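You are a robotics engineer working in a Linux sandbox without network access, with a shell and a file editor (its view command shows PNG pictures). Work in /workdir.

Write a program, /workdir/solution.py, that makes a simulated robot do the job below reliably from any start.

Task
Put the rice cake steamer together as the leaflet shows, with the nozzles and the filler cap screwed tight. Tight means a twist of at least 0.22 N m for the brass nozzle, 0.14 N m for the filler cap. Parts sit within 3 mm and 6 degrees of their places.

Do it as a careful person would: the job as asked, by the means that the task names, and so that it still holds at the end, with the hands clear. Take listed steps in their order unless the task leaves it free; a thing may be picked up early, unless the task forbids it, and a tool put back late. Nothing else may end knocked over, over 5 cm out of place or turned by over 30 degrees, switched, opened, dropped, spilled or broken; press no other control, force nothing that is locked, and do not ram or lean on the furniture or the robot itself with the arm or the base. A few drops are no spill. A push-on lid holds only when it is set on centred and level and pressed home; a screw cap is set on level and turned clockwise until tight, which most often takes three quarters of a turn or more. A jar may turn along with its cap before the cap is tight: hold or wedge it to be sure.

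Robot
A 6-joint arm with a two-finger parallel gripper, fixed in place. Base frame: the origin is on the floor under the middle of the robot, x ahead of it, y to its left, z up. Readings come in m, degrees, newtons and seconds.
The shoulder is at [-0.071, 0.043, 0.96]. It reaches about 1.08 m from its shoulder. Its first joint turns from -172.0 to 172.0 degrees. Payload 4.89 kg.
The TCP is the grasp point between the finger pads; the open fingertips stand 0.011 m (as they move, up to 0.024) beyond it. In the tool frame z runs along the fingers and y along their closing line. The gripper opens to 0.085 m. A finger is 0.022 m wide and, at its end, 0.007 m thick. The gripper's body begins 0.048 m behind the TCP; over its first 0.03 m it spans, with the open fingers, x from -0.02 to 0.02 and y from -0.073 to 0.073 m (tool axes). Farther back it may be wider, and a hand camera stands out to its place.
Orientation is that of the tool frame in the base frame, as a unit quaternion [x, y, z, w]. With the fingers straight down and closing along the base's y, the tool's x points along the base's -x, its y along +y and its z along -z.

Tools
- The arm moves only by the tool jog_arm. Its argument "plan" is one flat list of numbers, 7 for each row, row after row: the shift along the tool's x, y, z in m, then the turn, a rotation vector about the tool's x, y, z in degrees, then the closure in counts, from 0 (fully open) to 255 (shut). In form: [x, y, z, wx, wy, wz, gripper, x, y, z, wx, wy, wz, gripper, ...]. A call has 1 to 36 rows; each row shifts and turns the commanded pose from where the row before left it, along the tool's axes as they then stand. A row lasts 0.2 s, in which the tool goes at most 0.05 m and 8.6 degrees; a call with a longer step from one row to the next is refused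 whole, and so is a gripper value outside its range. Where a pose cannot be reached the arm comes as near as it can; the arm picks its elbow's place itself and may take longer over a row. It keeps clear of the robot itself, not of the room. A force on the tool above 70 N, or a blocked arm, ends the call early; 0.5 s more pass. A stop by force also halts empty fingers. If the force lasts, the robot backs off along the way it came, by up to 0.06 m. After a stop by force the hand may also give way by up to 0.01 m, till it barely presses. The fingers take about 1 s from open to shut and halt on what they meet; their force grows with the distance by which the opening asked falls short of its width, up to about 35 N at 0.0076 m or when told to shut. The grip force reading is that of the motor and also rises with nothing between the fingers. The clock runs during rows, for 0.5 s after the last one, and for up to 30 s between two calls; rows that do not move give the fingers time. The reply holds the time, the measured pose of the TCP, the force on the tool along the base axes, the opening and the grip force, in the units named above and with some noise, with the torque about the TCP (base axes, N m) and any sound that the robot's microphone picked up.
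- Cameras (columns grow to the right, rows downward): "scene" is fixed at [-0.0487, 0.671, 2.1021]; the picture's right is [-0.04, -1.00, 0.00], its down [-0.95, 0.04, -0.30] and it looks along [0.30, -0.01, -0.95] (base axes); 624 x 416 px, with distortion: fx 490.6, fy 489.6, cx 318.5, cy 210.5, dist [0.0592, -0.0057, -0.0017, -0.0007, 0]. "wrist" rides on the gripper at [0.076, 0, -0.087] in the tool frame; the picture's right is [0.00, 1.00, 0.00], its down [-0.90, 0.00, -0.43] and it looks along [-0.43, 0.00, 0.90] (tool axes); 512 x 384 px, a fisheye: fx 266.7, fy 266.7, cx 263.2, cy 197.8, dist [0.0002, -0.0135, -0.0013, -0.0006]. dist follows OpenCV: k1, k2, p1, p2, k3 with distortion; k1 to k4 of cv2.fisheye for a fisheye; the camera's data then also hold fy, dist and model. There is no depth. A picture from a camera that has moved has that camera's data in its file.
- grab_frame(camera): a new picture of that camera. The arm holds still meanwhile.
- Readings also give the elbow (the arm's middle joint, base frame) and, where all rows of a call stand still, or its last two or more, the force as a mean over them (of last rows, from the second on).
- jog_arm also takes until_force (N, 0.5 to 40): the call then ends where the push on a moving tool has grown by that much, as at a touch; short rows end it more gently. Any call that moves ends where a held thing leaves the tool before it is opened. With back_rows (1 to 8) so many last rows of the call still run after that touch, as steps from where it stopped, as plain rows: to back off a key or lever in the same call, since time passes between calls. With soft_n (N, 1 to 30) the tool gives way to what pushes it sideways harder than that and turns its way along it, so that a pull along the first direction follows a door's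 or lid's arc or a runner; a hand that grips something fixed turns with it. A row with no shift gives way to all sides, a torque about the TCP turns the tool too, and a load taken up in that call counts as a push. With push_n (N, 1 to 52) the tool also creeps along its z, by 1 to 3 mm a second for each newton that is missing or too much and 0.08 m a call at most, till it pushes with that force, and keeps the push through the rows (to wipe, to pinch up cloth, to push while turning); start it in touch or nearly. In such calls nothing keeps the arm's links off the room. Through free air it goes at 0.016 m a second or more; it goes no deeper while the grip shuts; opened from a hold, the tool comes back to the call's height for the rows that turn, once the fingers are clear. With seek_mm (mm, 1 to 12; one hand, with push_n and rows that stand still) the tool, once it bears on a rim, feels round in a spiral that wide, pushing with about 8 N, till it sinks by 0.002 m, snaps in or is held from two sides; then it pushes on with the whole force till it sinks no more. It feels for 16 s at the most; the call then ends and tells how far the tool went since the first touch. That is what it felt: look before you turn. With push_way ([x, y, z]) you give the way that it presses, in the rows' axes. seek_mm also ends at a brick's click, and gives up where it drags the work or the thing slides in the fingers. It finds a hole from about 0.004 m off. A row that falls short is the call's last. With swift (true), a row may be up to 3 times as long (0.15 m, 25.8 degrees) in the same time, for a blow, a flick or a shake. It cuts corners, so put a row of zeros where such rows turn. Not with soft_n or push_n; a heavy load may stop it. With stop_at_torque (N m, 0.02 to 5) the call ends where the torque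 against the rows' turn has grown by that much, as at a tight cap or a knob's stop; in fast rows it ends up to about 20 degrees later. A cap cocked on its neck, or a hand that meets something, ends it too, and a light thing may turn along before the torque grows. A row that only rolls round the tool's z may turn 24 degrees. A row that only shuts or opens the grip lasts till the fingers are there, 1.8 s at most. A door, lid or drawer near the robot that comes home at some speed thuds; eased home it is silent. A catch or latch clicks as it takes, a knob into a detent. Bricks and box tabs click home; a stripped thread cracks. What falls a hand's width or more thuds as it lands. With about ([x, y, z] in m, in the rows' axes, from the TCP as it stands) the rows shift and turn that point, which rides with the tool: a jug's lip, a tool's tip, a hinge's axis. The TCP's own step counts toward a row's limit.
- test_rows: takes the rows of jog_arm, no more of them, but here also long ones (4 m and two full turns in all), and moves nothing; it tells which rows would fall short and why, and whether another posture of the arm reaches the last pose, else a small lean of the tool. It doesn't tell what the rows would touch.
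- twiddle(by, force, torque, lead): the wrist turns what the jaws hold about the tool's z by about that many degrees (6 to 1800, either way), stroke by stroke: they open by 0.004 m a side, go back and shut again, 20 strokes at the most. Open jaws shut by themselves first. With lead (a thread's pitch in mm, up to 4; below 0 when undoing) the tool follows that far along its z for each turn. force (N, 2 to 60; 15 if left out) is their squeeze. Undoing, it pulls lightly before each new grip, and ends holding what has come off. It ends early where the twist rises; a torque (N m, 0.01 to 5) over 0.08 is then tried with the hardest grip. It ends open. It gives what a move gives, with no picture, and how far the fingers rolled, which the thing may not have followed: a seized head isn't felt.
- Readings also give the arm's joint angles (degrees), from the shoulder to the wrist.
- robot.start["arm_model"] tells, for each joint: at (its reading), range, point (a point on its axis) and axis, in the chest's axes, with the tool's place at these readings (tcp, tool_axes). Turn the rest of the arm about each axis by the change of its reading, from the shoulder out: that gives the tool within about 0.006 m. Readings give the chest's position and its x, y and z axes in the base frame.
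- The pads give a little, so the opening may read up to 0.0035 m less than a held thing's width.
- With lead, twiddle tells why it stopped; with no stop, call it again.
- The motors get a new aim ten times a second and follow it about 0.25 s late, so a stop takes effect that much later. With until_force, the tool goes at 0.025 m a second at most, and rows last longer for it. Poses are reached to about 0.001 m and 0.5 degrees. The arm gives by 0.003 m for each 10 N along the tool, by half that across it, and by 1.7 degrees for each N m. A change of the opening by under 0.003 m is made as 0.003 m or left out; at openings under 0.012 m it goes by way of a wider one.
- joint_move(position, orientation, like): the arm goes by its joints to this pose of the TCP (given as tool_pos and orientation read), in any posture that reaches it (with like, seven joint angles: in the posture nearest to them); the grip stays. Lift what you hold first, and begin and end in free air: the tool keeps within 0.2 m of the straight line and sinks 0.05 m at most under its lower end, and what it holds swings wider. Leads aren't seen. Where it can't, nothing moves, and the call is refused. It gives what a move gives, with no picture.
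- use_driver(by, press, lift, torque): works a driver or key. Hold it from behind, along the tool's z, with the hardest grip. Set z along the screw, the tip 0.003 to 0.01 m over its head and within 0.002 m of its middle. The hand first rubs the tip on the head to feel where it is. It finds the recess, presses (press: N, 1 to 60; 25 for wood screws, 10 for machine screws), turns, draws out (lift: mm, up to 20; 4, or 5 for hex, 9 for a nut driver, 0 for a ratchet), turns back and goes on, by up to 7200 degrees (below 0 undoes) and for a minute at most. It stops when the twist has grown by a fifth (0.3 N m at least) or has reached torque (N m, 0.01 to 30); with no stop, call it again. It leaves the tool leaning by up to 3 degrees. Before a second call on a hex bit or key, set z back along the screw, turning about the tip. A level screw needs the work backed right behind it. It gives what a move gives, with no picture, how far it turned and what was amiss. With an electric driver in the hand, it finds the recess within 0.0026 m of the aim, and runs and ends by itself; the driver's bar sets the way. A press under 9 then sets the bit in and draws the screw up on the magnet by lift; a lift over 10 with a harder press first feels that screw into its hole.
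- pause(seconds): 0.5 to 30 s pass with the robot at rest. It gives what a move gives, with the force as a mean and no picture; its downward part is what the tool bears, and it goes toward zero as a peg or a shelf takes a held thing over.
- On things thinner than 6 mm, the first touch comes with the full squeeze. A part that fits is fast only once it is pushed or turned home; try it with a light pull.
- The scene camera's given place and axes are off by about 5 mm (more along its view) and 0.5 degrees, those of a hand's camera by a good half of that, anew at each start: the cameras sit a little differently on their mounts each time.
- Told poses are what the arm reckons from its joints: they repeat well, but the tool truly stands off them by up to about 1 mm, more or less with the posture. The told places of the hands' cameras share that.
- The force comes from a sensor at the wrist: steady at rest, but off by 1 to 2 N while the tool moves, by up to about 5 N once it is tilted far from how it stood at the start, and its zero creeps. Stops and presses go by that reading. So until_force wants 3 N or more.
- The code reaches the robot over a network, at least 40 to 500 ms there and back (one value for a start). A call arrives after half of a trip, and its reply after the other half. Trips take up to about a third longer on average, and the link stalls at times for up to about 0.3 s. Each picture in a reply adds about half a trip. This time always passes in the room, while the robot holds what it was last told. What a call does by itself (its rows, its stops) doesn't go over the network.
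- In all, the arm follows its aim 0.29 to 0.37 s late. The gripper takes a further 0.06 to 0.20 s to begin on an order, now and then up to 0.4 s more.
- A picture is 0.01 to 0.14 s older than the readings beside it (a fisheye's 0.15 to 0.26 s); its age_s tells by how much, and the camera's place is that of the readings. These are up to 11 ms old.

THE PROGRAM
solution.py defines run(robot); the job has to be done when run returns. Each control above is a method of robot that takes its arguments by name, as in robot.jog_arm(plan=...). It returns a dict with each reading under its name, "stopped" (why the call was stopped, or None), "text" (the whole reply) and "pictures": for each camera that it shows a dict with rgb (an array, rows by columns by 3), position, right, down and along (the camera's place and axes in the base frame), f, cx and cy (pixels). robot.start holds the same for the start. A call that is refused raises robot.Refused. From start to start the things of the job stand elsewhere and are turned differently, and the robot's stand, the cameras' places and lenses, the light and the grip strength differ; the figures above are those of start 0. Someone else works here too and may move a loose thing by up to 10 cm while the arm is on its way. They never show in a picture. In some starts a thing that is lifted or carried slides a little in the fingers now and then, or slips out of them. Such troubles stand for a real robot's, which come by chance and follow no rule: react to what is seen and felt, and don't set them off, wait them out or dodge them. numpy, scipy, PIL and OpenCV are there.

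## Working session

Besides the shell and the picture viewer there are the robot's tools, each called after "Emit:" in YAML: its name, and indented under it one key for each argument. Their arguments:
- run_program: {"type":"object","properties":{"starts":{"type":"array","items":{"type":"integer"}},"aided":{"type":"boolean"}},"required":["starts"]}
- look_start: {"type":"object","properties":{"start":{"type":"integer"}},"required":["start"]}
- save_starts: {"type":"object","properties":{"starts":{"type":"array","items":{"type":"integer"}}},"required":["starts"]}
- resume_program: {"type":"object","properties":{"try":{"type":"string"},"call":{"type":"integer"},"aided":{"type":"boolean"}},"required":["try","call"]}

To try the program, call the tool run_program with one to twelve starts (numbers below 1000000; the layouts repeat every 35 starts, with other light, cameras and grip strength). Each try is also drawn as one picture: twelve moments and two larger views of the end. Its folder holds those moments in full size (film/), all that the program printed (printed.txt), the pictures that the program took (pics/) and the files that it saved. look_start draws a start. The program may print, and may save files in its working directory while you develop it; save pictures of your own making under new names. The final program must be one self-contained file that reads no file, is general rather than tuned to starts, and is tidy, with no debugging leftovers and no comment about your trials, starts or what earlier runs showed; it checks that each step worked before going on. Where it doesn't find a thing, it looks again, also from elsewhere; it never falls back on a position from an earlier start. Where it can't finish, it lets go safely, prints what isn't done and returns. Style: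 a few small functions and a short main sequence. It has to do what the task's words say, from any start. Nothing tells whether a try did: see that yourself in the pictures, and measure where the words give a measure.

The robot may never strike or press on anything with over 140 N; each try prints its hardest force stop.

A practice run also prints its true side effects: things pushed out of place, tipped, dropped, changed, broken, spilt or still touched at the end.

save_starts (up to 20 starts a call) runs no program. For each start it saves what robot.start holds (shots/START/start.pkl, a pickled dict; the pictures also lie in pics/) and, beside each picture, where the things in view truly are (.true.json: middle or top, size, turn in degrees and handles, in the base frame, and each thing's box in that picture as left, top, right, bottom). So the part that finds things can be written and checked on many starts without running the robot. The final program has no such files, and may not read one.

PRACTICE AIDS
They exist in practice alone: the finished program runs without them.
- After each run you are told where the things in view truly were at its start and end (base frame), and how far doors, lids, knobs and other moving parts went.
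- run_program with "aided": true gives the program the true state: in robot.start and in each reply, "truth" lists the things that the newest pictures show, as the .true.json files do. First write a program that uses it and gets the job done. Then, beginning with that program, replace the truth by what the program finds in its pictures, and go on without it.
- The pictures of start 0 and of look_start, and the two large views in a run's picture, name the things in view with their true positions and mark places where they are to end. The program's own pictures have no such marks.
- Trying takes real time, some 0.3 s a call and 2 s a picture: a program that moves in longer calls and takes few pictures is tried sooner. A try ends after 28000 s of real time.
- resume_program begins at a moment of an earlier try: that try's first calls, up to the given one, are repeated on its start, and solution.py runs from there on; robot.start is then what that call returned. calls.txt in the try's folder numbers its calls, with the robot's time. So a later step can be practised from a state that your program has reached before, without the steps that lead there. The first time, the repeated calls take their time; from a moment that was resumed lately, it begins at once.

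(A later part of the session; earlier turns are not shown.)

Emit:
run_program:
  starts: [3008,3101,3202,3303,3404,3505,3606,3707,3808,3909,3333,3764]

```text
start 3008: the program ran to its end; ended at 828 s after 378 calls; force stops 0; side effects: none; picture: runs/036_start3008/film.png
truly, at the start (base frame, m): steamer boiler middle [0.349, 0.475, 0.788], turned -45.0 degrees; drip dish middle [0.243, 0.817, 0.752], turned -16.0 degrees; bamboo tube middle [0.575, 0.436, 0.799], turned -45.0 degrees; rattan sleeve middle [0.513, 0.375, 0.764], turned -45.0 degrees; bamboo tube middle [0.631, 0.409, 0.799], turned -26.0 degrees; rattan sleeve middle [0.554, 0.31, 0.764], turned -53.0 degrees; bamboo tube middle [0.66, 0.332, 0.799], turned -175.0 degrees; rattan sleeve middle [0.615, 0.273, 0.764], turned -45.0 degrees; push stick middle [0.721, 0.41, 0.813], turned -45.0 degrees; brass nozzle middle [0.104, 0.766, 0.76], turned -41.0 degrees; brass nozzle middle [0.157, 0.72, 0.76], turned -41.0 degrees; brass nozzle middle [0.209, 0.673, 0.76], turned -41.0 degrees; filler cap middle [0.651, 0.481, 0.755], turned -45.0 degrees; bamboo tube tray middle [0.622, 0.382, 0.752], turned -45.0 degrees
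truly, at the end (base frame, m): steamer boiler middle [0.348, 0.475, 0.788], turned -46.0 degrees; drip dish middle [0.346, 0.473, 0.826], turned -45.0 degrees; bamboo tube middle [0.385, 0.511, 0.888], turned -21.0 degrees; rattan sleeve middle [0.296, 0.488, 0.893], turned -21.0 degrees; bamboo tube middle [0.295, 0.488, 0.888], turned -1.0 degrees; rattan sleeve middle [0.385, 0.511, 0.893], turned -29.0 degrees; bamboo tube middle [0.36, 0.421, 0.888], turned -150.0 degrees; rattan sleeve middle [0.36, 0.422, 0.893], turned -21.0 degrees; push stick middle [0.356, 0.575, 0.827], turned -24.0 degrees; brass nozzle middle [0.385, 0.511, 0.837], turned -153.0 degrees; brass nozzle middle [0.294, 0.487, 0.837], turned -32.0 degrees; brass nozzle middle [0.36, 0.421, 0.837], turned -83.0 degrees; filler cap middle [0.346, 0.473, 0.833], turned 5.0 degrees; drip dish tray middle [0.216, 0.787, 0.747], turned -41.0 degrees; bamboo tube tray middle [0.622, 0.382, 0.752], turned -45.0 degrees; leaflet middle [0.62, 0.863, 0.873], turned -45.0 degrees
The nozzle is tight at 0.36 N m.
The nozzle is tight at 0.38 N m.
The nozzle is tight at 0.39 N m.
The cap is tight at 0.24 N m.
Trouble: the arm was stopped (stopped in row 5: the held thing left the tool; the commanded pose is now the measured one)

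start 3101: the program ran to its end; ended at 748 s after 363 calls; force stops 0; side effects: none; picture: runs/036_start3101/film.png
truly, at the start (base frame, m): steamer boiler middle [0.54, 0.632, 0.788], turned -42.0 degrees; drip dish middle [0.358, 0.873, 0.752], turned -20.0 degrees; bamboo tube middle [0.677, 0.477, 0.799], turned -42.0 degrees; rattan sleeve middle [0.619, 0.412, 0.764], turned -42.0 degrees; bamboo tube middle [0.731, 0.43, 0.799], turned -2.0 degrees; rattan sleeve middle [0.673, 0.365, 0.764], turned -42.0 degrees; bamboo tube middle [0.784, 0.382, 0.799], turned 38.0 degrees; rattan sleeve middle [0.727, 0.317, 0.764], turned -42.0 degrees; push stick middle [0.824, 0.46, 0.813], turned -42.0 degrees; brass nozzle middle [0.216, 0.83, 0.76], turned -45.0 degrees; brass nozzle middle [0.266, 0.781, 0.76], turned -45.0 degrees; brass nozzle middle [0.316, 0.732, 0.76], turned -45.0 degrees; filler cap middle [0.749, 0.526, 0.755], turned -42.0 degrees
truly, at the end (base frame, m): steamer boiler middle [0.539, 0.632, 0.788], turned -41.0 degrees; drip dish middle [0.539, 0.63, 0.826], turned -41.0 degrees; bamboo tube middle [0.485, 0.64, 0.888], turned -23.0 degrees; rattan sleeve middle [0.485, 0.64, 0.893], turned -24.0 degrees; bamboo tube middle [0.573, 0.671, 0.888], turned 17.0 degrees; rattan sleeve middle [0.556, 0.579, 0.893], turned -26.0 degrees; bamboo tube middle [0.555, 0.579, 0.888], turned 57.0 degrees; rattan sleeve middle [0.573, 0.67, 0.893], turned -13.0 degrees; push stick middle [0.54, 0.732, 0.827], turned 11.0 degrees; brass nozzle middle [0.485, 0.641, 0.837], turned -36.0 degrees; brass nozzle middle [0.555, 0.579, 0.837], turned -84.0 degrees; filler cap middle [0.538, 0.63, 0.833], turned 16.0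 degrees; leaflet middle [0.766, 0.88, 0.873], turned -45.0 degrees; drip dish tray middle [0.329, 0.845, 0.747], turned -45.0 degrees; bamboo tube tray middle [0.727, 0.426, 0.752], turned -42.0 degrees
The nozzle is tight at 0.51 N m.
The nozzle is tight at 0.46 N m.
The nozzle is tight at 0.52 N m.
The cap is tight at 0.24 N m.

start 3202: the program ran to its end; ended at 887 s after 379 calls; force stops 0; side effects: none; picture: runs/036_start3202/film.png
truly, at the start (base frame, m): steamer boiler middle [0.494, 0.769, 0.788], turned -39.0 degrees; drip dish middle [0.267, 0.939, 0.752], turned -16.0 degrees; bamboo tube middle [0.609, 0.549, 0.799], turned -45.0 degrees; rattan sleeve middle [0.548, 0.488, 0.764], turned -45.0 degrees; bamboo tube middle [0.66, 0.498, 0.799], turned -5.0 degrees; rattan sleeve middle [0.599, 0.437, 0.764], turned -45.0 degrees; bamboo tube middle [0.686, 0.423, 0.799], turned -16.0 degrees; rattan sleeve middle [0.628, 0.363, 0.764], turned -98.0 degrees; push stick middle [0.756, 0.523, 0.813], turned -45.0 degrees; brass nozzle middle [0.13, 0.886, 0.76], turned -41.0 degrees; brass nozzle middle [0.159, 0.824, 0.76], turned 14.0 degrees; brass nozzle middle [0.236, 0.795, 0.76], turned -41.0 degrees; filler cap middle [0.685, 0.594, 0.755], turned -45.0 degrees
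truly, at the end (base frame, m): steamer boiler middle [0.492, 0.765, 0.788], turned -39.0 degrees; drip dish middle [0.491, 0.762, 0.826], turned -39.0 degrees; bamboo tube middle [0.438, 0.772, 0.888], turned -23.0 degrees; rattan sleeve middle [0.525, 0.806, 0.893], turned -103.0 degrees; bamboo tube middle [0.511, 0.713, 0.888], turned 17.0 degrees; rattan sleeve middle [0.438, 0.772, 0.893], turned -45.0 degrees; bamboo tube middle [0.525, 0.806, 0.888], turned -55.0 degrees; rattan sleeve middle [0.511, 0.713, 0.893], turned -67.0 degrees; push stick middle [0.488, 0.866, 0.827], turned -134.0 degrees; brass nozzle middle [0.511, 0.713, 0.837], turned -88.0 degrees; brass nozzle middle [0.438, 0.772, 0.837], turned 29.0 degrees; brass nozzle middle [0.525, 0.806, 0.837], turned -126.0 degrees; filler cap middle [0.491, 0.763, 0.833], turned 17.0 degrees; leaflet middle [0.773, 0.847, 0.873], turned -47.0 degrees; drip dish tray middle [0.241, 0.909, 0.747], turned -41.0 degrees
The nozzle is tight at 0.48 N m.
The nozzle is tight at 0.57 N m.
The nozzle is tight at 0.41 N m.
The cap is tight at 0.21 N m.

start 3303: the program ran to its end; ended at 931 s after 359 calls; force stops 0; side effects: none; picture: runs/036_start3303/film.png
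truly, at the start (base frame, m): steamer boiler middle [0.502, 0.677, 0.788], turned -120.0 degrees; drip dish middle [0.338, 0.903, 0.752], turned -21.0 degrees; bamboo tube middle [0.643, 0.521, 0.799], turned -43.0 degrees; rattan sleeve middle [0.583, 0.457, 0.764], turned -43.0 degrees; bamboo tube middle [0.696, 0.471, 0.799], turned -3.0 degrees; rattan sleeve middle [0.636, 0.408, 0.764], turned -43.0 degrees; bamboo tube middle [0.748, 0.422, 0.799], turned 37.0 degrees; rattan sleeve middle [0.665, 0.337, 0.764], turned -102.0 degrees; push stick middle [0.79, 0.499, 0.813], turned -43.0 degrees; brass nozzle middle [0.196, 0.863, 0.76], turned -46.0 degrees; brass nozzle middle [0.219, 0.797, 0.76], turned -65.0 degrees; brass nozzle middle [0.293, 0.763, 0.76], turned -46.0 degrees; filler cap middle [0.718, 0.567, 0.755], turned -43.0 degrees
truly, at the end (base frame, m): steamer boiler middle [0.5, 0.676, 0.788], turned -120.0 degrees; drip dish middle [0.497, 0.677, 0.826], turned 1.0 degrees; bamboo tube middle [0.498, 0.731, 0.888], turned -23.0 degrees; rattan sleeve middle [0.545, 0.65, 0.893], turned -33.0 degrees; bamboo tube middle [0.452, 0.65, 0.888], turned 17.0 degrees; rattan sleeve middle [0.498, 0.731, 0.893], turned -23.0 degrees; bamboo tube middle [0.545, 0.649, 0.888], turned 57.0 degrees; rattan sleeve middle [0.451, 0.65, 0.893], turned -77.0 degrees; push stick middle [0.599, 0.694, 0.827], turned -53.0 degrees; brass nozzle middle [0.545, 0.65, 0.837], turned -51.0 degrees; brass nozzle middle [0.451, 0.65, 0.837], turned -10.0 degrees; brass nozzle middle [0.498, 0.731, 0.837], turned -99.0 degrees; filler cap middle [0.498, 0.677, 0.833], turned 13.0 degrees; leaflet middle [0.757, 0.867, 0.873], turned -46.0 degrees; bamboo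 tube tray middle [0.692, 0.468, 0.752], turned -43.0 degrees; drip dish tray middle [0.309, 0.876, 0.747], turned -46.0 degrees
The nozzle is tight at 0.33 N m.
The nozzle is tight at 0.34 N m.
The nozzle is tight at 0.38 N m.
The cap is tight at 0.27 N m.

start 3404: the program ran to its end; ended at 828 s after 365 calls; force stops 0; side effects: none; picture: runs/036_start3404/film.png
truly, at the start (base frame, m): steamer boiler middle [0.452, 0.707, 0.788], turned 75.0 degrees; drip dish middle [0.25, 0.944, 0.752], turned -8.0 degrees; bamboo tube middle [0.602, 0.544, 0.799], turned -41.0 degrees; rattan sleeve middle [0.546, 0.478, 0.764], turned -41.0 degrees; bamboo tube middle [0.657, 0.497, 0.799], turned -1.0 degrees; rattan sleeve middle [0.6, 0.431, 0.764], turned -41.0 degrees; bamboo tube middle [0.712, 0.45, 0.799], turned 39.0 degrees; rattan sleeve middle [0.655, 0.384, 0.764], turned -41.0 degrees; push stick middle [0.75, 0.529, 0.813], turned -41.0 degrees; brass nozzle middle [0.12, 0.874, 0.76], turned -33.0 degrees; brass nozzle middle [0.16, 0.817, 0.76], turned 11.0 degrees; brass nozzle middle [0.237, 0.797, 0.76], turned -33.0 degrees; filler cap middle [0.675, 0.594, 0.755], turned -41.0 degrees
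truly, at the end (base frame, m): steamer boiler middle [0.452, 0.707, 0.788], turned 75.0 degrees; drip dish middle [0.454, 0.706, 0.826], turned -45.0 degrees; bamboo tube middle [0.469, 0.654, 0.888], turned -26.0 degrees; rattan sleeve middle [0.403, 0.721, 0.893], turned -16.0 degrees; bamboo tube middle [0.493, 0.745, 0.888], turned 14.0 degrees; rattan sleeve middle [0.493, 0.744, 0.893], turned -56.0 degrees; bamboo tube middle [0.403, 0.72, 0.888], turned 74.0 degrees; rattan sleeve middle [0.469, 0.654, 0.893], turned -14.0 degrees; push stick middle [0.361, 0.664, 0.827], turned 24.0 degrees; brass nozzle middle [0.468, 0.654, 0.837], turned -87.0 degrees; brass nozzle middle [0.402, 0.721, 0.837], turned 16.0 degrees; brass nozzle middle [0.493, 0.745, 0.837], turned -137.0 degrees; filler cap middle [0.454, 0.707, 0.833], turned 15.0 degrees; drip dish tray middle [0.228, 0.911, 0.747], turned -33.0 degrees; bamboo tube tray middle [0.654, 0.494, 0.752], turned -41.0 degrees
The nozzle is tight at 0.59 N m.
The nozzle is tight at 0.54 N m.
The nozzle is tight at 0.37 N m.
The cap is tight at 0.21 N m.
Trouble: the sleeve is no longer where it was

start 3505: the program ran to its end; ended at 911 s after 385 calls; force stops 0; side effects: none; picture: runs/036_start3505/film.png
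truly, at the start (base frame, m): steamer boiler middle [0.578, 0.672, 0.788], turned -35.0 degrees; drip dish middle [0.387, 0.89, 0.752], turned -21.0 degrees; bamboo tube middle [0.723, 0.505, 0.799], turned -49.0 degrees; rattan sleeve middle [0.657, 0.448, 0.764], turned -49.0 degrees; bamboo tube middle [0.77, 0.451, 0.799], turned -9.0 degrees; rattan sleeve middle [0.704, 0.394, 0.764], turned -49.0 degrees; bamboo tube middle [0.804, 0.387, 0.799], turned 165.0 degrees; rattan sleeve middle [0.732, 0.323, 0.764], turned 79.0 degrees; push stick middle [0.867, 0.469, 0.813], turned -49.0 degrees; brass nozzle middle [0.245, 0.849, 0.76], turned -46.0 degrees; brass nozzle middle [0.28, 0.79, 0.76], turned -19.0 degrees; brass nozzle middle [0.343, 0.749, 0.76], turned -46.0 degrees; filler cap middle [0.801, 0.544, 0.755], turned -49.0 degrees
truly, at the end (base frame, m): steamer boiler middle [0.578, 0.672, 0.788], turned -35.0 degrees; drip dish middle [0.577, 0.67, 0.826], turned -34.0 degrees; bamboo tube middle [0.6, 0.622, 0.888], turned -34.0 degrees; rattan sleeve middle [0.523, 0.674, 0.893], turned -34.0 degrees; bamboo tube middle [0.607, 0.714, 0.888], turned 57.0 degrees; rattan sleeve middle [0.607, 0.714, 0.893], turned 34.0 degrees; bamboo tube middle [0.523, 0.674, 0.888], turned -180.0 degrees; rattan sleeve middle [0.6, 0.622, 0.893], turned 104.0 degrees; push stick middle [0.566, 0.773, 0.827], turned -32.0 degrees; brass nozzle middle [0.523, 0.675, 0.837], turned -28.0 degrees; brass nozzle middle [0.6, 0.622, 0.837], turned -50.0 degrees; brass nozzle middle [0.607, 0.715, 0.837], turned -127.0 degrees; filler cap middle [0.577, 0.67, 0.833], turned 8.0 degrees; drip dish tray middle [0.358, 0.862, 0.747], turned -46.0 degrees; leaflet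 middle [0.877, 0.807, 0.873], turned -50.0 degrees
The nozzle is tight at 0.51 N m.
The nozzle is tight at 0.41 N m.
The nozzle is tight at 0.42 N m.
The cap is tight at 0.20 N m.
Trouble: the arm was stopped (stopped in row 5: the held thing left the tool; the commanded pose is now the measured one)

start 3606: the program ran to its end; ended at 962 s after 388 calls; force stops 0; side effects: none; picture: runs/036_start3606/film.png
truly, at the start (base frame, m): steamer boiler middle [0.462, 0.797, 0.788], turned 42.0 degrees; drip dish middle [0.278, 0.977, 0.752], turned -22.0 degrees; bamboo tube middle [0.592, 0.601, 0.799], turned -48.0 degrees; rattan sleeve middle [0.527, 0.544, 0.764], turned -48.0 degrees; bamboo tube middle [0.639, 0.547, 0.799], turned -8.0 degrees; rattan sleeve middle [0.574, 0.49, 0.764], turned -48.0 degrees; bamboo tube middle [0.687, 0.493, 0.799], turned 32.0 degrees; rattan sleeve middle [0.622, 0.436, 0.764], turned -48.0 degrees; push stick middle [0.736, 0.566, 0.813], turned -48.0 degrees; brass nozzle middle [0.135, 0.94, 0.76], turned -47.0 degrees; brass nozzle middle [0.183, 0.889, 0.76], turned -47.0 degrees; brass nozzle middle [0.23, 0.837, 0.76], turned -47.0 degrees; filler cap middle [0.67, 0.641, 0.755], turned -48.0 degrees
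truly, at the end (base frame, m): steamer boiler middle [0.462, 0.797, 0.788], turned 42.0 degrees; drip dish middle [0.463, 0.796, 0.826], turned -79.0 degrees; bamboo tube middle [0.427, 0.835, 0.888], turned -96.0 degrees; rattan sleeve middle [0.427, 0.835, 0.893], turned -77.0 degrees; bamboo tube middle [0.516, 0.806, 0.888], turned -46.0 degrees; rattan sleeve middle [0.517, 0.807, 0.893], turned -75.0 degrees; bamboo tube middle [0.446, 0.744, 0.888], turned 53.0 degrees; rattan sleeve middle [0.446, 0.744, 0.893], turned -26.0 degrees; push stick middle [0.362, 0.809, 0.827], turned -16.0 degrees; brass nozzle middle [0.516, 0.807, 0.837], turned -91.0 degrees; brass nozzle middle [0.447, 0.744, 0.837], turned -113.0 degrees; brass nozzle middle [0.427, 0.836, 0.837], turned 69.0 degrees; filler cap middle [0.463, 0.795, 0.833], turned 46.0 degrees; drip dish tray middle [0.249, 0.95, 0.747], turned -47.0 degrees; leaflet middle [0.608, 1.07, 0.873], turned -41.0 degrees
The nozzle is tight at 0.31 N m.
The nozzle is tight at 0.35 N m.
The nozzle is tight at 0.41 N m.
The cap is tight at 0.22 N m.

start 3707: the program ran to its end; ended at 865 s after 364 calls; force stops 0; side effects: none; picture: runs/036_start3707/film.png
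truly, at the start (base frame, m): steamer boiler middle [0.565, 0.662, 0.788], turned -54.0 degrees; drip dish middle [0.393, 0.894, 0.752], turned -18.0 degrees; bamboo tube middle [0.703, 0.492, 0.799], turned -44.0 degrees; rattan sleeve middle [0.642, 0.43, 0.764], turned -44.0 degrees; bamboo tube middle [0.754, 0.442, 0.799], turned -4.0 degrees; rattan sleeve middle [0.721, 0.386, 0.764], turned 46.0 degrees; bamboo tube middle [0.806, 0.391, 0.799], turned 36.0 degrees; rattan sleeve middle [0.745, 0.329, 0.764], turned -44.0 degrees; push stick middle [0.849, 0.467, 0.813], turned -44.0 degrees; brass nozzle middle [0.253, 0.848, 0.76], turned -43.0 degrees; brass nozzle middle [0.304, 0.8, 0.76], turned -43.0 degrees; brass nozzle middle [0.355, 0.752, 0.76], turned -43.0 degrees; filler cap middle [0.778, 0.537, 0.755], turned -44.0 degrees
truly, at the end (base frame, m): steamer boiler middle [0.566, 0.663, 0.788], turned -54.0 degrees; drip dish middle [0.564, 0.662, 0.826], turned -54.0 degrees; bamboo tube middle [0.57, 0.608, 0.888], turned -28.0 degrees; rattan sleeve middle [0.515, 0.684, 0.893], turned -29.0 degrees; bamboo tube middle [0.514, 0.684, 0.888], turned 21.0 degrees; rattan sleeve middle [0.608, 0.694, 0.893], turned 12.0 degrees; bamboo tube middle [0.608, 0.694, 0.888], turned 21.0 degrees; rattan sleeve middle [0.571, 0.608, 0.893], turned -19.0 degrees; push stick middle [0.589, 0.76, 0.827], turned -49.0 degrees; brass nozzle middle [0.57, 0.608, 0.837], turned -93.0 degrees; brass nozzle middle [0.515, 0.684, 0.837], turned -33.0 degrees; brass nozzle middle [0.608, 0.693, 0.837], turned -144.0 degrees; filler cap middle [0.564, 0.662, 0.833], turned 1.0 degrees; leaflet middle [0.68, 0.968, 0.873], turned -52.0 degrees; drip dish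 tray middle [0.365, 0.865, 0.747], turned -43.0 degrees; bamboo tube tray middle [0.751, 0.438, 0.752], turned -44.0 degrees
The nozzle is tight at 0.41 N m.
The nozzle is tight at 0.36 N m.
The nozzle is tight at 0.36 N m.
The cap is tight at 0.22 N m.

start 3808: the program ran to its end; ended at 873 s after 380 calls; force stops 0; side effects: none; picture: runs/036_start3808/film.png
truly, at the start (base frame, m): steamer boiler middle [0.516, 0.626, 0.788], turned -155.0 degrees; drip dish middle [0.334, 0.831, 0.752], turned -24.0 degrees; bamboo tube middle [0.639, 0.432, 0.799], turned -50.0 degrees; rattan sleeve middle [0.572, 0.375, 0.764], turned -50.0 degrees; bamboo tube middle [0.685, 0.377, 0.799], turned -10.0 degrees; rattan sleeve middle [0.619, 0.321, 0.764], turned -50.0 degrees; bamboo tube middle [0.719, 0.31, 0.799], turned 85.0 degrees; rattan sleeve middle [0.665, 0.266, 0.764], turned -50.0 degrees; push stick middle [0.782, 0.393, 0.813], turned -50.0 degrees; brass nozzle middle [0.19, 0.8, 0.76], turned -49.0 degrees; brass nozzle middle [0.235, 0.747, 0.76], turned -49.0 degrees; brass nozzle middle [0.281, 0.693, 0.76], turned -49.0 degrees; filler cap middle [0.718, 0.47, 0.755], turned -50.0 degrees; drip dish tray middle [0.303, 0.805, 0.747], turned -49.0 degrees
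truly, at the end (base frame, m): steamer boiler middle [0.516, 0.626, 0.788], turned -156.0 degrees; drip dish middle [0.515, 0.629, 0.826], turned -35.0 degrees; bamboo tube middle [0.537, 0.578, 0.888], turned -32.0 degrees; rattan sleeve middle [0.461, 0.633, 0.893], turned -25.0 degrees; bamboo tube middle [0.547, 0.671, 0.888], turned 14.0 degrees; rattan sleeve middle [0.536, 0.579, 0.893], turned -25.0 degrees; bamboo tube middle [0.461, 0.634, 0.888], turned 120.0 degrees; rattan sleeve middle [0.546, 0.672, 0.893], turned -17.0 degrees; push stick middle [0.607, 0.583, 0.827], turned -25.0 degrees; brass nozzle middle [0.547, 0.671, 0.837], turned -141.0 degrees; brass nozzle middle [0.537, 0.578, 0.837], turned -82.0 degrees; filler cap middle [0.515, 0.628, 0.833], turned -11.0 degrees; leaflet middle [0.728, 0.81, 0.873], turned -46.0 degrees; bamboo tube tray middle [0.681, 0.373, 0.752], turned -50.0 degrees
The nozzle is tight at 0.40 N m.
The nozzle is tight at 0.38 N m.
The nozzle is tight at 0.35 N m.
The cap is tight at 0.26 N m.

start 3909: the program ran to its end; ended at 957 s after 366 calls; force stops 0; side effects: none; picture: runs/036_start3909/film.png
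truly, at the start (base frame, m): steamer boiler middle [0.449, 0.67, 0.788], turned 39.0 degrees; drip dish middle [0.232, 0.859, 0.752], turned -28.0 degrees; bamboo tube middle [0.57, 0.516, 0.799], turned -48.0 degrees; rattan sleeve middle [0.506, 0.457, 0.764], turned -48.0 degrees; bamboo tube middle [0.619, 0.463, 0.799], turned -8.0 degrees; rattan sleeve middle [0.554, 0.404, 0.764], turned -48.0 degrees; bamboo tube middle [0.654, 0.397, 0.799], turned -58.0 degrees; rattan sleeve middle [0.603, 0.351, 0.764], turned -48.0 degrees; push stick middle [0.715, 0.483, 0.813], turned -48.0 degrees; brass nozzle middle [0.085, 0.838, 0.76], turned -53.0 degrees; brass nozzle middle [0.127, 0.782, 0.76], turned -53.0 degrees; brass nozzle middle [0.169, 0.726, 0.76], turned -53.0 degrees; filler cap middle [0.648, 0.557, 0.755], turned -48.0 degrees; drip dish tray middle [0.199, 0.835, 0.747], turned -53.0 degrees
truly, at the end (base frame, m): steamer boiler middle [0.45, 0.669, 0.788], turned 39.0 degrees; drip dish middle [0.452, 0.667, 0.826], turned -81.0 degrees; bamboo tube middle [0.418, 0.71, 0.888], turned -29.0 degrees; rattan sleeve middle [0.418, 0.71, 0.893], turned -29.0 degrees; bamboo tube middle [0.505, 0.675, 0.888], turned 11.0 degrees; rattan sleeve middle [0.505, 0.675, 0.893], turned -28.0 degrees; bamboo tube middle [0.432, 0.617, 0.888], turned -29.0 degrees; rattan sleeve middle [0.432, 0.618, 0.893], turned -18.0 degrees; push stick middle [0.351, 0.687, 0.827], turned -9.0 degrees; brass nozzle middle [0.505, 0.675, 0.837], turned 159.0 degrees; brass nozzle middle [0.417, 0.709, 0.837], turned -81.0 degrees; filler cap middle [0.451, 0.667, 0.833], turned -28.0 degrees; drip dish tray middle [0.199, 0.835, 0.747], turned -53.0 degrees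; leaflet middle [0.634, 0.937, 0.873], turned -41.0 degrees; bamboo tube tray middle [0.615, 0.459, 0.752], turned -48.0 degrees
The nozzle is tight at 0.51 N m.
The nozzle is tight at 0.36 N m.
Trouble: the nozzle is no longer where it was
The nozzle is tight at 0.37 N m.
The cap is tight at 0.21 N m.

start 3333: the program ran to its end; ended at 797 s after 357 calls; force stops 0; side effects: none; picture: runs/036_start3333/film.png
truly, at the start (base frame, m): steamer boiler middle [0.448, 0.614, 0.788], turned -37.0 degrees; drip dish middle [0.24, 0.82, 0.752], turned -20.0 degrees; bamboo tube middle [0.575, 0.436, 0.799], turned -45.0 degrees; rattan sleeve middle [0.513, 0.375, 0.764], turned -45.0 degrees; bamboo tube middle [0.641, 0.402, 0.799], turned -113.0 degrees; rattan sleeve middle [0.564, 0.324, 0.764], turned -45.0 degrees; bamboo tube middle [0.677, 0.334, 0.799], turned 35.0 degrees; rattan sleeve middle [0.615, 0.273, 0.764], turned -45.0 degrees; push stick middle [0.721, 0.41, 0.813], turned -45.0 degrees; brass nozzle middle [0.099, 0.778, 0.76], turned -45.0 degrees; brass nozzle middle [0.115, 0.721, 0.76], turned 35.0 degrees; brass nozzle middle [0.198, 0.679, 0.76], turned -45.0 degrees; filler cap middle [0.651, 0.481, 0.755], turned -45.0 degrees; drip dish tray middle [0.212, 0.792, 0.747], turned -45.0 degrees
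truly, at the end (base frame, m): steamer boiler middle [0.447, 0.614, 0.788], turned -37.0 degrees; drip dish middle [0.445, 0.613, 0.826], turned -37.0 degrees; bamboo tube middle [0.392, 0.619, 0.888], turned -22.0 degrees; rattan sleeve middle [0.466, 0.563, 0.893], turned -33.0 degrees; bamboo tube middle [0.479, 0.655, 0.888], turned -90.0 degrees; rattan sleeve middle [0.393, 0.62, 0.893], turned -13.0 degrees; bamboo tube middle [0.466, 0.562, 0.888], turned 57.0 degrees; rattan sleeve middle [0.479, 0.655, 0.893], turned -13.0 degrees; push stick middle [0.441, 0.714, 0.827], turned -13.0 degrees; brass nozzle middle [0.466, 0.563, 0.837], turned -90.0 degrees; brass nozzle middle [0.392, 0.62, 0.837], turned 51.0 degrees; brass nozzle middle [0.478, 0.655, 0.837], turned -139.0 degrees; filler cap middle [0.445, 0.613, 0.833], turned 13.0 degrees; leaflet middle [0.722, 0.736, 0.873], turned -34.0 degrees; drip dish tray middle [0.212, 0.792, 0.747], turned -45.0 degrees
The nozzle is tight at 0.34 N m.
The nozzle is tight at 0.42 N m.
The nozzle is tight at 0.36 N m.
The cap is tight at 0.22 N m.

start 3764: the program ran to its end; ended at 829 s after 353 calls; force stops 0; side effects: none; picture: runs/036_start3764/film.png
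truly, at the start (base frame, m): steamer boiler middle [0.464, 0.659, 0.788], turned 65.0 degrees; drip dish middle [0.228, 0.901, 0.752], turned 7.0 degrees; bamboo tube middle [0.6, 0.459, 0.799], turned -50.0 degrees; rattan sleeve middle [0.534, 0.403, 0.764], turned -50.0 degrees; bamboo tube middle [0.647, 0.404, 0.799], turned -10.0 degrees; rattan sleeve middle [0.581, 0.348, 0.764], turned -50.0 degrees; bamboo tube middle [0.694, 0.35, 0.799], turned 30.0 degrees; rattan sleeve middle [0.627, 0.293, 0.764], turned -50.0 degrees; push stick middle [0.744, 0.421, 0.813], turned -50.0 degrees; brass nozzle middle [0.121, 0.799, 0.76], turned -18.0 degrees; brass nozzle middle [0.188, 0.777, 0.76], turned -18.0 degrees; brass nozzle middle [0.254, 0.755, 0.76], turned -18.0 degrees; filler cap middle [0.679, 0.498, 0.755], turned -50.0 degrees; drip dish tray middle [0.216, 0.863, 0.747], turned -18.0 degrees
truly, at the end (base frame, m): steamer boiler middle [0.463, 0.66, 0.788], turned 64.0 degrees; drip dish middle [0.466, 0.658, 0.826], turned -56.0 degrees; bamboo tube middle [0.469, 0.605, 0.888], turned -35.0 degrees; rattan sleeve middle [0.418, 0.683, 0.893], turned -26.0 degrees; bamboo tube middle [0.511, 0.689, 0.888], turned 14.0 degrees; rattan sleeve middle [0.511, 0.689, 0.893], turned -25.0 degrees; bamboo tube middle [0.418, 0.682, 0.888], turned 66.0 degrees; rattan sleeve middle [0.47, 0.605, 0.893], turned -16.0 degrees; push stick middle [0.368, 0.633, 0.827], turned 14.0 degrees; brass nozzle middle [0.51, 0.689, 0.837], turned -139.0 degrees; brass nozzle middle [0.417, 0.682, 0.837], turned -19.0 degrees; filler cap middle [0.465, 0.659, 0.833], turned 13.0 degrees; drip dish tray middle [0.216, 0.863, 0.747], turned -18.0 degrees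; bamboo tube tray middle [0.643, 0.401, 0.752], turned -50.0 degrees
The nozzle is tight at 0.33 N m.
The nozzle is tight at 0.32 N m.
The nozzle is tight at 0.40 N m.
The cap is tight at 0.21 N m.
```

```bash
cd /workdir && cmp solution.py dev/final_3.py && echo same && ls runs | grep ^036 && ls runs/036_start3008 && cat runs/036_start3008/printed.txt && grep -n -i "left the tool" runs/036_*/calls.txt | cut -c1-250
```

```text
same
036_start3008
036_start3101
036_start3202
036_start3303
036_start3333
036_start3404
036_start3505
036_start3606
036_start3707
036_start3764
036_start3808
036_start3909
calls.txt
film
film.png
pics
printed.txt
solution.py
The nozzle is tight at 0.36 N m.
The nozzle is tight at 0.38 N m.
The nozzle is tight at 0.39 N m.
The cap is tight at 0.24 N m.
Trouble: the arm was stopped (stopped in row 5: the held thing left the tool; the commanded pose is now the measured one)
```

View /workdir/runs/036_start3008/film.png

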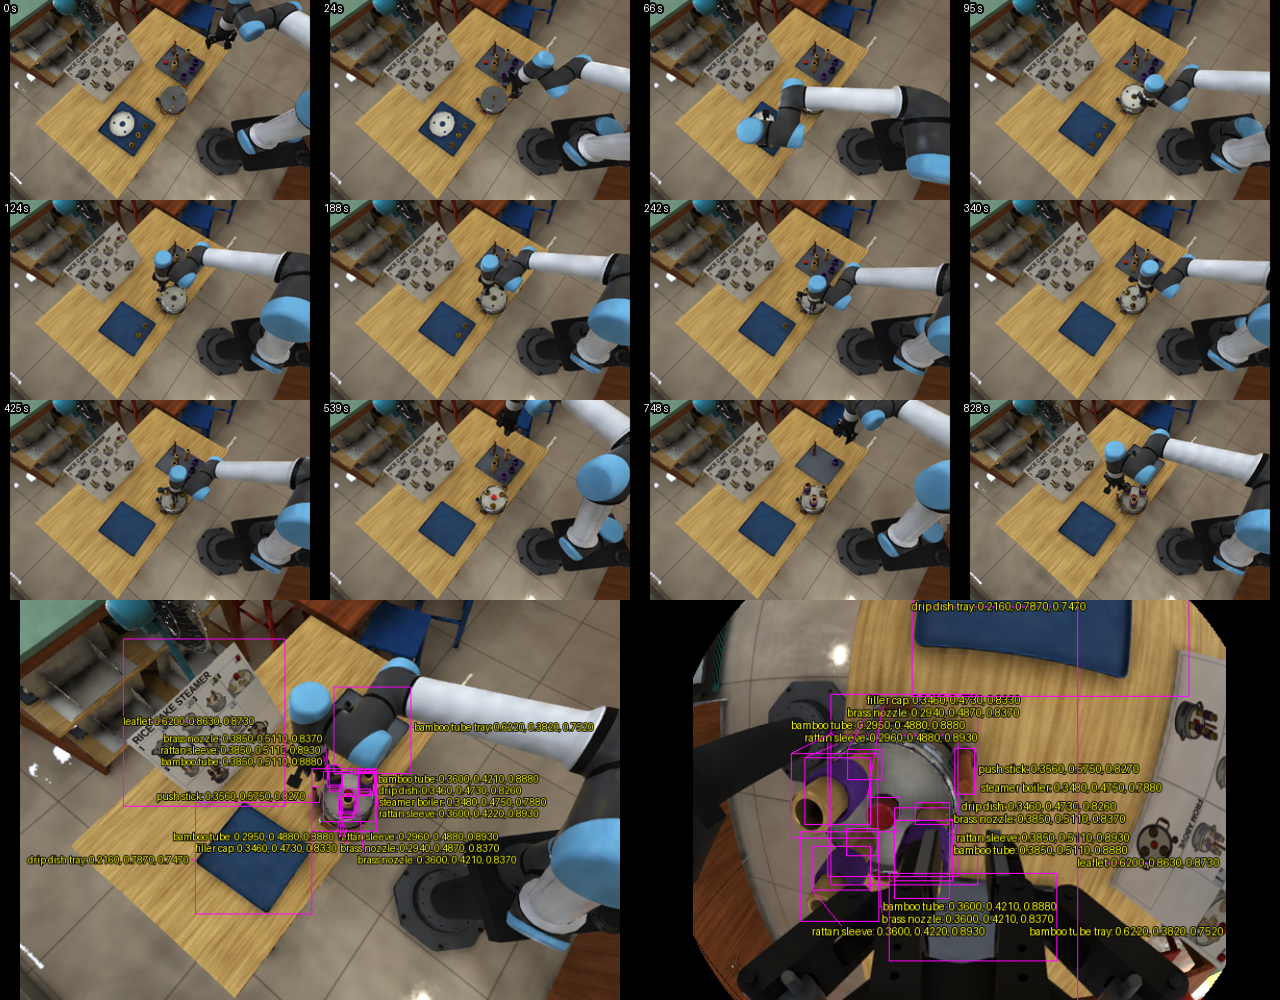

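View /workdir/runs/036_start3505/film.png

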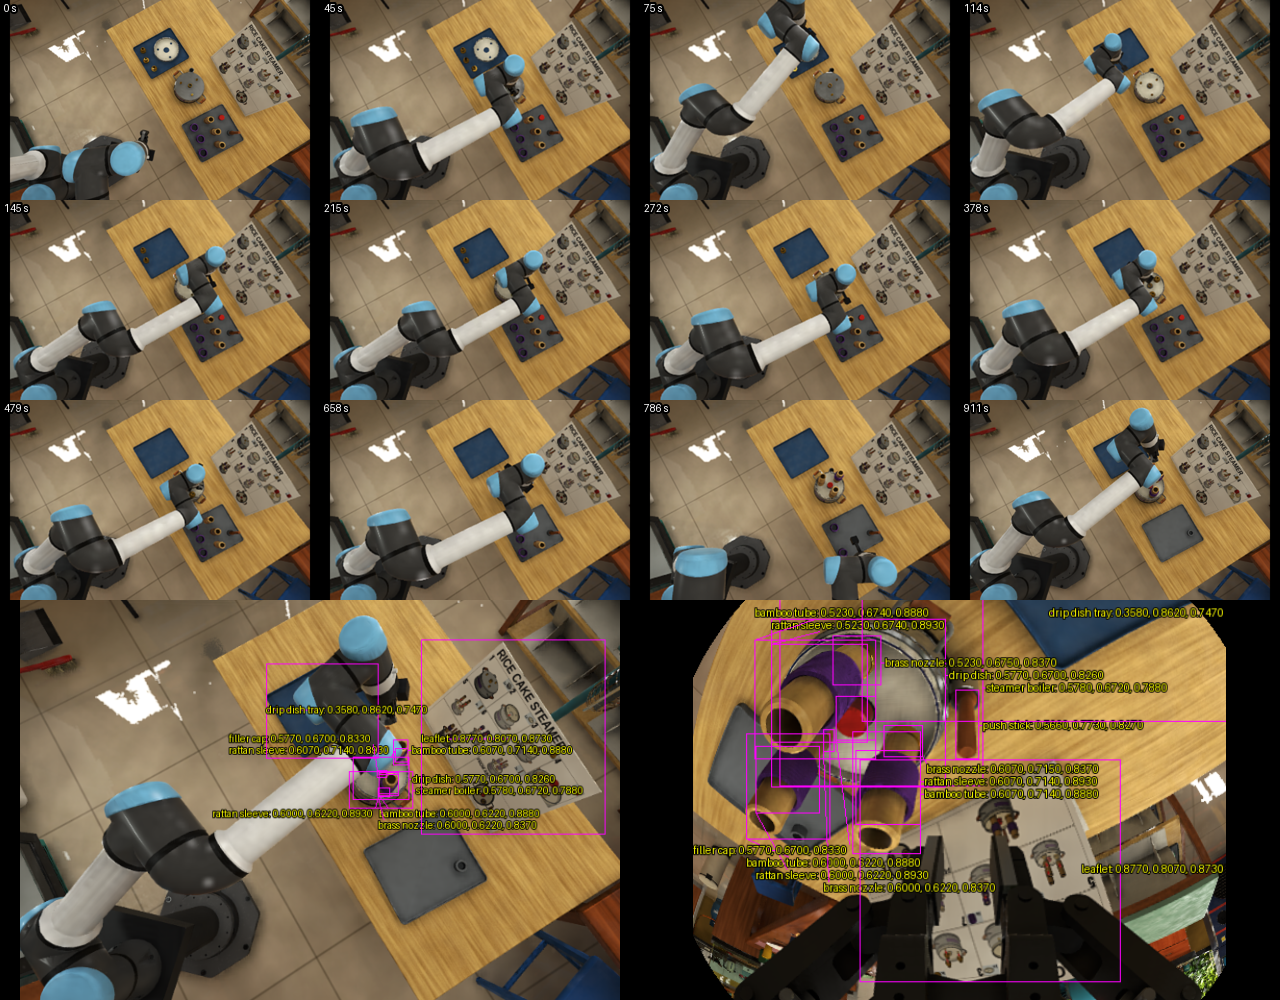

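```bash
cd /workdir && cat > /tmp/measure.py <<'EOF'
import numpy as np
# boiler x, y, turn; dish; cap; tubes; sleeves; stick (true end places, mm)
E={3008:((348,475,-46),(346,473),(346,473),[(385,511),(295,488),(360,421)],[(385,511),(296,488),(360,422)],(356,575)),
3101:((539,632,-41),(539,630),(538,630),[(485,640),(573,671),(555,579)],[(485,640),(573,670),(556,579)],(540,732)),
3202:((492,765,-39),(491,762),(491,763),[(438,772),(511,713),(525,806)],[(438,772),(511,713),(525,806)],(488,866)),
3303:((500,676,-120),(497,677),(498,677),[(498,731),(452,650),(545,649)],[(498,731),(451,650),(545,650)],(599,694)),
3404:((452,707,75),(454,706),(454,707),[(469,654),(493,745),(403,720)],[(469,654),(493,744),(403,721)],(361,664)),
3505:((578,672,-35),(577,670),(577,670),[(600,622),(607,714),(523,674)],[(600,622),(607,714),(523,674)],(566,773)),
3606:((462,797,42),(463,796),(463,795),[(427,835),(516,806),(446,744)],[(427,835),(517,807),(446,744)],(362,809)),
3707:((566,663,-54),(564,662),(564,662),[(570,608),(514,684),(608,694)],[(571,608),(515,684),(608,694)],(589,760)),
3808:((516,626,-156),(515,629),(515,628),[(537,578),(547,671),(461,634)],[(536,579),(546,672),(461,633)],(607,583)),
3909:((450,669,39),(452,667),(451,667),[(418,710),(505,675),(432,617)],[(418,710),(505,675),(432,618)],(351,687)),
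3333:((447,614,-37),(445,613),(445,613),[(392,619),(479,655),(466,562)],[(393,620),(479,655),(466,563)],(441,714)),
3764:((463,660,64),(466,658),(465,659),[(469,605),(511,689),(418,682)],[(470,605),(511,689),(418,683)],(368,633))}
def local(b,p):
    a=np.radians(b[2]); R=np.array([[np.cos(a),np.sin(a)],[-np.sin(a),np.cos(a)]])
    return (np.atleast_2d(p)-np.array(b[:2]))@R.T
L={}
for s,(b,d,c,t,sl,st) in E.items():
    tl=local(b,t); o=np.argsort(np.arctan2(tl[:,1],tl[:,0]))
    L[s]=np.vstack([local(b,d),local(b,c),tl[o],local(b,sl)[o],local(b,st)])
M=np.mean(list(L.values()),0)
print(np.round(M,1).tolist())
for s,v in L.items():
    print(s,'off mean place',np.round(np.linalg.norm(v-M,axis=1),1),'dish-cap',round(np.linalg.norm(v[0]-v[1]),1),'tube radii',np.round(np.linalg.norm(v[2:5]-v[1],axis=1),1))
EOF
python3 /tmp/measure.py; for s in 3008 3505; do echo == $s; head -3 runs/036_start$s/calls.txt | cut -c1-200; wc -l runs/036_start$s/calls.txt; ls runs/036_start$s/pics | grep png | tr '\n' ' '; echo; done
```

```text
[[0.1, -2.5], [-0.0, -2.2], [-46.7, -29.2], [46.8, -29.4], [0.1, 51.7], [-46.4, -29.1], [47.0, -29.1], [0.3, 51.6], [-65.8, 75.9]]
3008 off mean place [0.3 0.6 0.5 0.6 0.3 1.2 1.1 0.5 0.9] dish-cap 0.0 tube radii [53.2 53.9 54.5]
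3101 off mean place [1.6 0.6 0.7 0.2 0.  0.5 0.7 0.7 1. ] dish-cap 1.0 tube radii [53.9 53.8 53.9]
3202 off mean place [1.1 0.5 0.8 1.1 1.  0.6 0.8 1.2 0.9] dish-cap 1.0 tube radii [53.8 53.9 54.8]
3303 off mean place [0.8 0.2 0.  0.8 1.1 0.2 0.3 0.5 1.1] dish-cap 1.0 tube radii [54.  53.3 54.7]
3404 off mean place [0.6 0.6 0.9 0.6 1.  1.1 1.1 0.8 1.1] dish-cap 1.0 tube radii [55.1 54.5 52.6]
3505 off mean place [0.4 0.4 0.8 1.  0.8 0.8 0.8 0.8 2. ] dish-cap 0.0 tube radii [54.1 53.2 53.3]
3606 off mean place [1.1 0.6 0.9 0.7 0.7 1.  0.7 0.9 0.5] dish-cap 1.0 tube radii [53.8 54.1 53.8]
3707 off mean place [0.5 0.3 1.  0.3 0.7 0.6 1.  0.9 0.9] dish-cap 0.0 tube radii [54.6 54.3 54.4]
3808 off mean place [0.8 0.1 0.7 0.4 0.7 0.8 0.6 0.7 0.4] dish-cap 1.0 tube radii [53.6 54.3 54.6]
3909 off mean place [0.4 0.5 0.2 0.7 0.9 0.9 0.9 0.8 0.4] dish-cap 1.0 tube radii [53.5 54.6 54.2]
3333 off mean place [1.2 1.  0.3 0.8 0.8 1.4 1.1 0.7 0.9] dish-cap 0.0 tube radii [53.3 55.2 54. ]
3764 off mean place [1.2 0.  0.3 1.1 1.6 1.3 1.3 1.2 2.3] dish-cap 1.4 tube radii [54.1 54.9 52.3]
== 3008
1 0.1 s grab_frame
2 3.2 s jog_arm
3 3.3 s grab_frame
378 runs/036_start3008/calls.txt
000_scene.png 000_wrist.png 001_scene.png 003_wrist.png 007_wrist.png 010_wrist.png 014_wrist.png 016_wrist.png 020_wrist.png 029_wrist.png 031_wrist.png 034_wrist.png 037_wrist.png 039_wrist.png 043_wrist.png 051_wrist.png 055_wrist.png 061_wrist.png 064_wrist.png 068_wrist.png 074_wrist.png 077_wrist.png 084_wrist.png 114_wrist.png 117_wrist.png 123_wrist.png 126_wrist.png 133_wrist.png 169_wrist.png 173_wrist.png 179_wrist.png 182_wrist.png 189_wrist.png 219_wrist.png 223_wrist.png 229_wrist.png 232_wrist.png 239_wrist.png 273_wrist.png 277_wrist.png 285_wrist.png 289_wrist.png 292_wrist.png 298_wrist.png 301_wrist.png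 307_wrist.png 309_wrist.png 312_wrist.png 319_wrist.png 322_wrist.png 327_wrist.png 329_wrist.png 333_wrist.png 338_wrist.png 341_wrist.png 346_wrist.png 348_wrist.png 352_wrist.png 357_wrist.png 360_wrist.png 365_wrist.png 367_wrist.png 371_wrist.png 376_wrist.png 379_wrist.png 384_wrist.png 386_wrist.png 390_wrist.png 395_wrist.png 398_wrist.png 404_wrist.png 406_wrist.png 410_wrist.png 416_wrist.png 419_wrist.png 424_wrist.png 
== 3505
1 0.1 s grab_frame
2 3.3 s jog_arm
3 4.9 s jog_arm
385 runs/036_start3505/calls.txt
000_scene.png 000_wrist.png 001_scene.png 004_wrist.png 008_wrist.png 011_wrist.png 015_wrist.png 017_wrist.png 021_wrist.png 030_wrist.png 033_wrist.png 035_wrist.png 039_wrist.png 047_wrist.png 051_wrist.png 057_wrist.png 060_wrist.png 064_wrist.png 070_wrist.png 074_wrist.png 083_wrist.png 129_wrist.png 133_wrist.png 138_wrist.png 142_wrist.png 148_wrist.png 182_wrist.png 186_wrist.png 191_wrist.png 194_wrist.png 201_wrist.png 227_wrist.png 231_wrist.png 237_wrist.png 240_wrist.png 248_wrist.png 279_wrist.png 282_wrist.png 292_wrist.png 296_wrist.png 299_wrist.png 304_wrist.png 308_wrist.png 313_wrist.png 315_wrist.png 318_wrist.png 323_wrist.png 327_wrist.png 334_wrist.png 336_wrist.png 339_wrist.png 346_wrist.png 349_wrist.png 355_wrist.png 357_wrist.png 361_wrist.png 366_wrist.png 369_wrist.png 374_wrist.png 376_wrist.png 380_wrist.png 385_wrist.png 388_wrist.png 393_wrist.png 395_wrist.png 399_wrist.png 404_wrist.png 407_wrist.png 412_wrist.png 414_wrist.png 417_wrist.png 424_wrist.png 427_wrist.png 433_wrist.png 
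```

```bash
cd /workdir && sed -n 1195,1340p solution.py
```

```text
    bench.load = None
    bench.arm.follow([(grip.width + EASE) * MM])
    bench.arm.lift((SHAPES[kind].height - grip.low + 14 + 30 * (kind == 'sleeve')) * MM)


def check(bench, kind, place):
    """Sees, if need be from other sides, that a part sits on its seat or on the start of its thread."""
    for roll in (None, -90, 90):
        if roll:
            find_boiler(bench)
        part = bench.seated(kind, place, SEATS[kind].thread)
        view = bench.look_at(part.foot, 0.28, roll, 5) if roll else bench.arm.look()
        boiler, quality = fit(view, bench.boiler, (2, 2, 0, 0, 0, 1.2), [part])
        if quality > 0.7:
            bench.boiler.pose = boiler
        part = bench.seated(kind, place, SEATS[kind].thread)
        pose, quality = fit(view, part, (1.5, 1.5, 1.5, 0.5, 0.5, 0), [bench.boiler])
        if quality > 0.65 and np.linalg.norm(pose[:3, 3] - part.foot) < 5 * MM:
            return
    raise Trouble(f'the {kind} is not in its place')


def place_part(bench, kind, place):
    """Takes a part of a kind and leaves it on its seat, a threaded one with a first turn.
    One that slipped out right over the seat may be there already."""
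    arm, bench.turned = bench.arm, 0
    for part in bench.loose:
        if apart(part.pose, bench.seated(kind, place).pose) < 0.02:
            bench.loose.remove(part)
            return check(bench, kind, place)
    set_on(bench, fetch(bench, kind, place))
    if SEATS[kind].thread:
        arm.follow(helix(arm.aim, bench.held.foot, steps(0, FIRST_TURN, 20), MM / FIRST_TURN), stop_at_torque=0.2)
        bench.turned = FIRST_TURN
    let_go(bench, kind, bench.grip)
    check(bench, kind, place)


def come_over(bench, part, tool, grip):
    bench.travel(shifted(tool, UP * (part.shape.height - grip.low + 12) * MM), (grip.width + EASE) * MM)


def screw_down(bench, kind, place):
    """Turns a part down its thread, stroke by stroke and slowly at the end, until it is snug."""
    arm, part = bench.arm, bench.seated(kind, place)
    sink = SEATS[kind].thread * MM / THREAD_TURN
    grip, grasp, stroke = plan_strokes(bench, part, [GRIPS[kind]], 128)[0]

    def start():
        return shifted(part.pose @ grasp, UP * sink * max(THREAD_TURN - bench.turned, 0))

    come_over(bench, part, start(), grip)
    take_hold(bench, start(), grip)
    for _ in range(int(1.5 * THREAD_TURN / stroke) + 2):
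        fast = np.clip(THREAD_TURN - 60 - bench.turned, 0, stroke)
        free = (arm.follow(helix(start(), part.foot, steps(0, fast, 23.5), sink), stop_at_torque=0.2)
                and arm.follow(helix(start(), part.foot, steps(fast, stroke, 6), sink), stop_at_torque=0.13))
        done = (bearing(start()[:3, 1]) - bearing(arm.aim[:3, 1]) + 10) % 360 - 10
        bench.turned += done
        if not free and bench.turned > THREAD_TURN - 60:
            return let_go(bench, kind, grip)
        arm.follow([(grip.width + EASE) * MM, *helix(start(), part.foot, steps(done, 0, 23.5))], rest=2)
        if arm.sync():
            arm.settle(start())
        arm.shut_on(grip)
    raise Trouble(f'the {kind} does not go down its thread')


def tighten(bench, kind, place):
    """Grips a part that is snug, well inside the room for turning it, and turns it on by small steps
    until the wrist feels its twist. After trouble, it takes another grip or grips at another angle."""
    arm, twist, part = bench.arm, SEATS[kind].twist, bench.seated(kind, place)

    def felt():
        return (arm.torque + np.cross(arm.tool[:3, 3] - part.foot, arm.force))[2]

    plans = plan_strokes(bench, part, WRENCHES[kind], 48)
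    grip, grasp, stroke = plans[bench.troubles % len(plans)]
    lead = (0.25, 0.45, 0.6)[bench.troubles // len(plans) % 3] * stroke
    start = helix(part.pose @ grasp, part.foot, [lead])[0]
    for _ in range(4):
        come_over(bench, part, start, grip)
        idle = most = felt()
        take_hold(bench, start, grip)
        for pose in helix(start, part.foot, steps(0, min(0.85 * stroke - lead, 44), 2)):
            arm.follow([pose], rest=1)
            most = max(most, felt())
            if most - idle > twist:
                break
        let_go(bench, kind, grip)
        if most - felt() > 0.87 * twist:
            print(f'The {kind} is tight at {most - felt():.2f} N m.')
            return
    raise Trouble(f'the {kind} does not get tight')


def fit_part(bench, kind):
    """Fits a part of a kind to the farthest seat that is open; from then on it counts as part of the boiler."""
    seats = bench.open_seats[kind]
    seats.sort(key=lambda place: np.linalg.norm(bench.seated(kind, place).foot - bench.body.base))
    x0, y0, z0 = place = seats[-1]
    for step in (place_part, screw_down, tighten) if SEATS[kind].thread else (place_part,):
        persist(bench, step, kind, place)
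    bench.boiler.fitted += tuple((x + x0, y + y0, foot + z0, top + z0, *rest)
                                 for x, y, foot, top, *rest in SHAPES[kind].solids)
    seats.pop()


def back_off(bench):
    """Frees the hand after trouble: a part that it still carries is set down."""
    arm = bench.arm
    arm.follow([], rest=3)
    if bench.load and arm.opening > 0.8 * MM:
        return put_down(bench)
    if bench.load:
        bench.loose.append(bench.taken.at(shifted(bench.taken.pose, (bench.held.foot - bench.taken.foot) * (1, 1, 0))))
    bench.load = None
    arm.follow([min(arm.opening + EASE * MM, 0.085)] * (arm.closure == 255))
    arm.lift(0.06)


def persist(bench, step, *arguments):
    """Does a step; after trouble it backs off, looks for the boiler anew and tries again."""
    bench.blocked = []
    for bench.troubles in range(6):
        try:
            if bench.troubles:
                back_off(bench)
                find_boiler(bench)
            return step(bench, *arguments)
        except (Trouble, bench.arm.robot.Refused) as trouble:
            print('Trouble:', trouble)
    raise Trouble(f'{step.__name__} did not work')


def run(robot):
    bench = Bench(robot)
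    try:
        persist(bench, survey)
        for kind, seats in bench.open_seats.items():
            while seats:
                fit_part(bench, kind)
    except Trouble:
        print('Not done:', ', '.join(kind for kind, seats in bench.open_seats.items() if seats))
    with suppress(Trouble, robot.Refused):
        back_off(bench)
```

```bash
cd /workdir && python3 - <<'EOF'
from PIL import Image, ImageDraw
rows=[('3008',['285','289','292','298','301','307','309','312','319','322']),('3505',['308','313','315','318','323','327','334','336','339','346'])]
W,H=300,225
im=Image.new('RGB',(W*5,H*4))
k=0
for s,ns in rows:
    for n in ns:
        p=Image.open(f'runs/036_start{s}/pics/{n}_wrist.png').convert('RGB').resize((W,H))
        ImageDraw.Draw(p).text((4,4),f'{s} {n}',fill=(255,255,0))
        im.paste(p,((k%5)*W,(k//5)*H)); k+=1
im.save('/tmp/slips.png')
EOF
```

```text
(no output)
```

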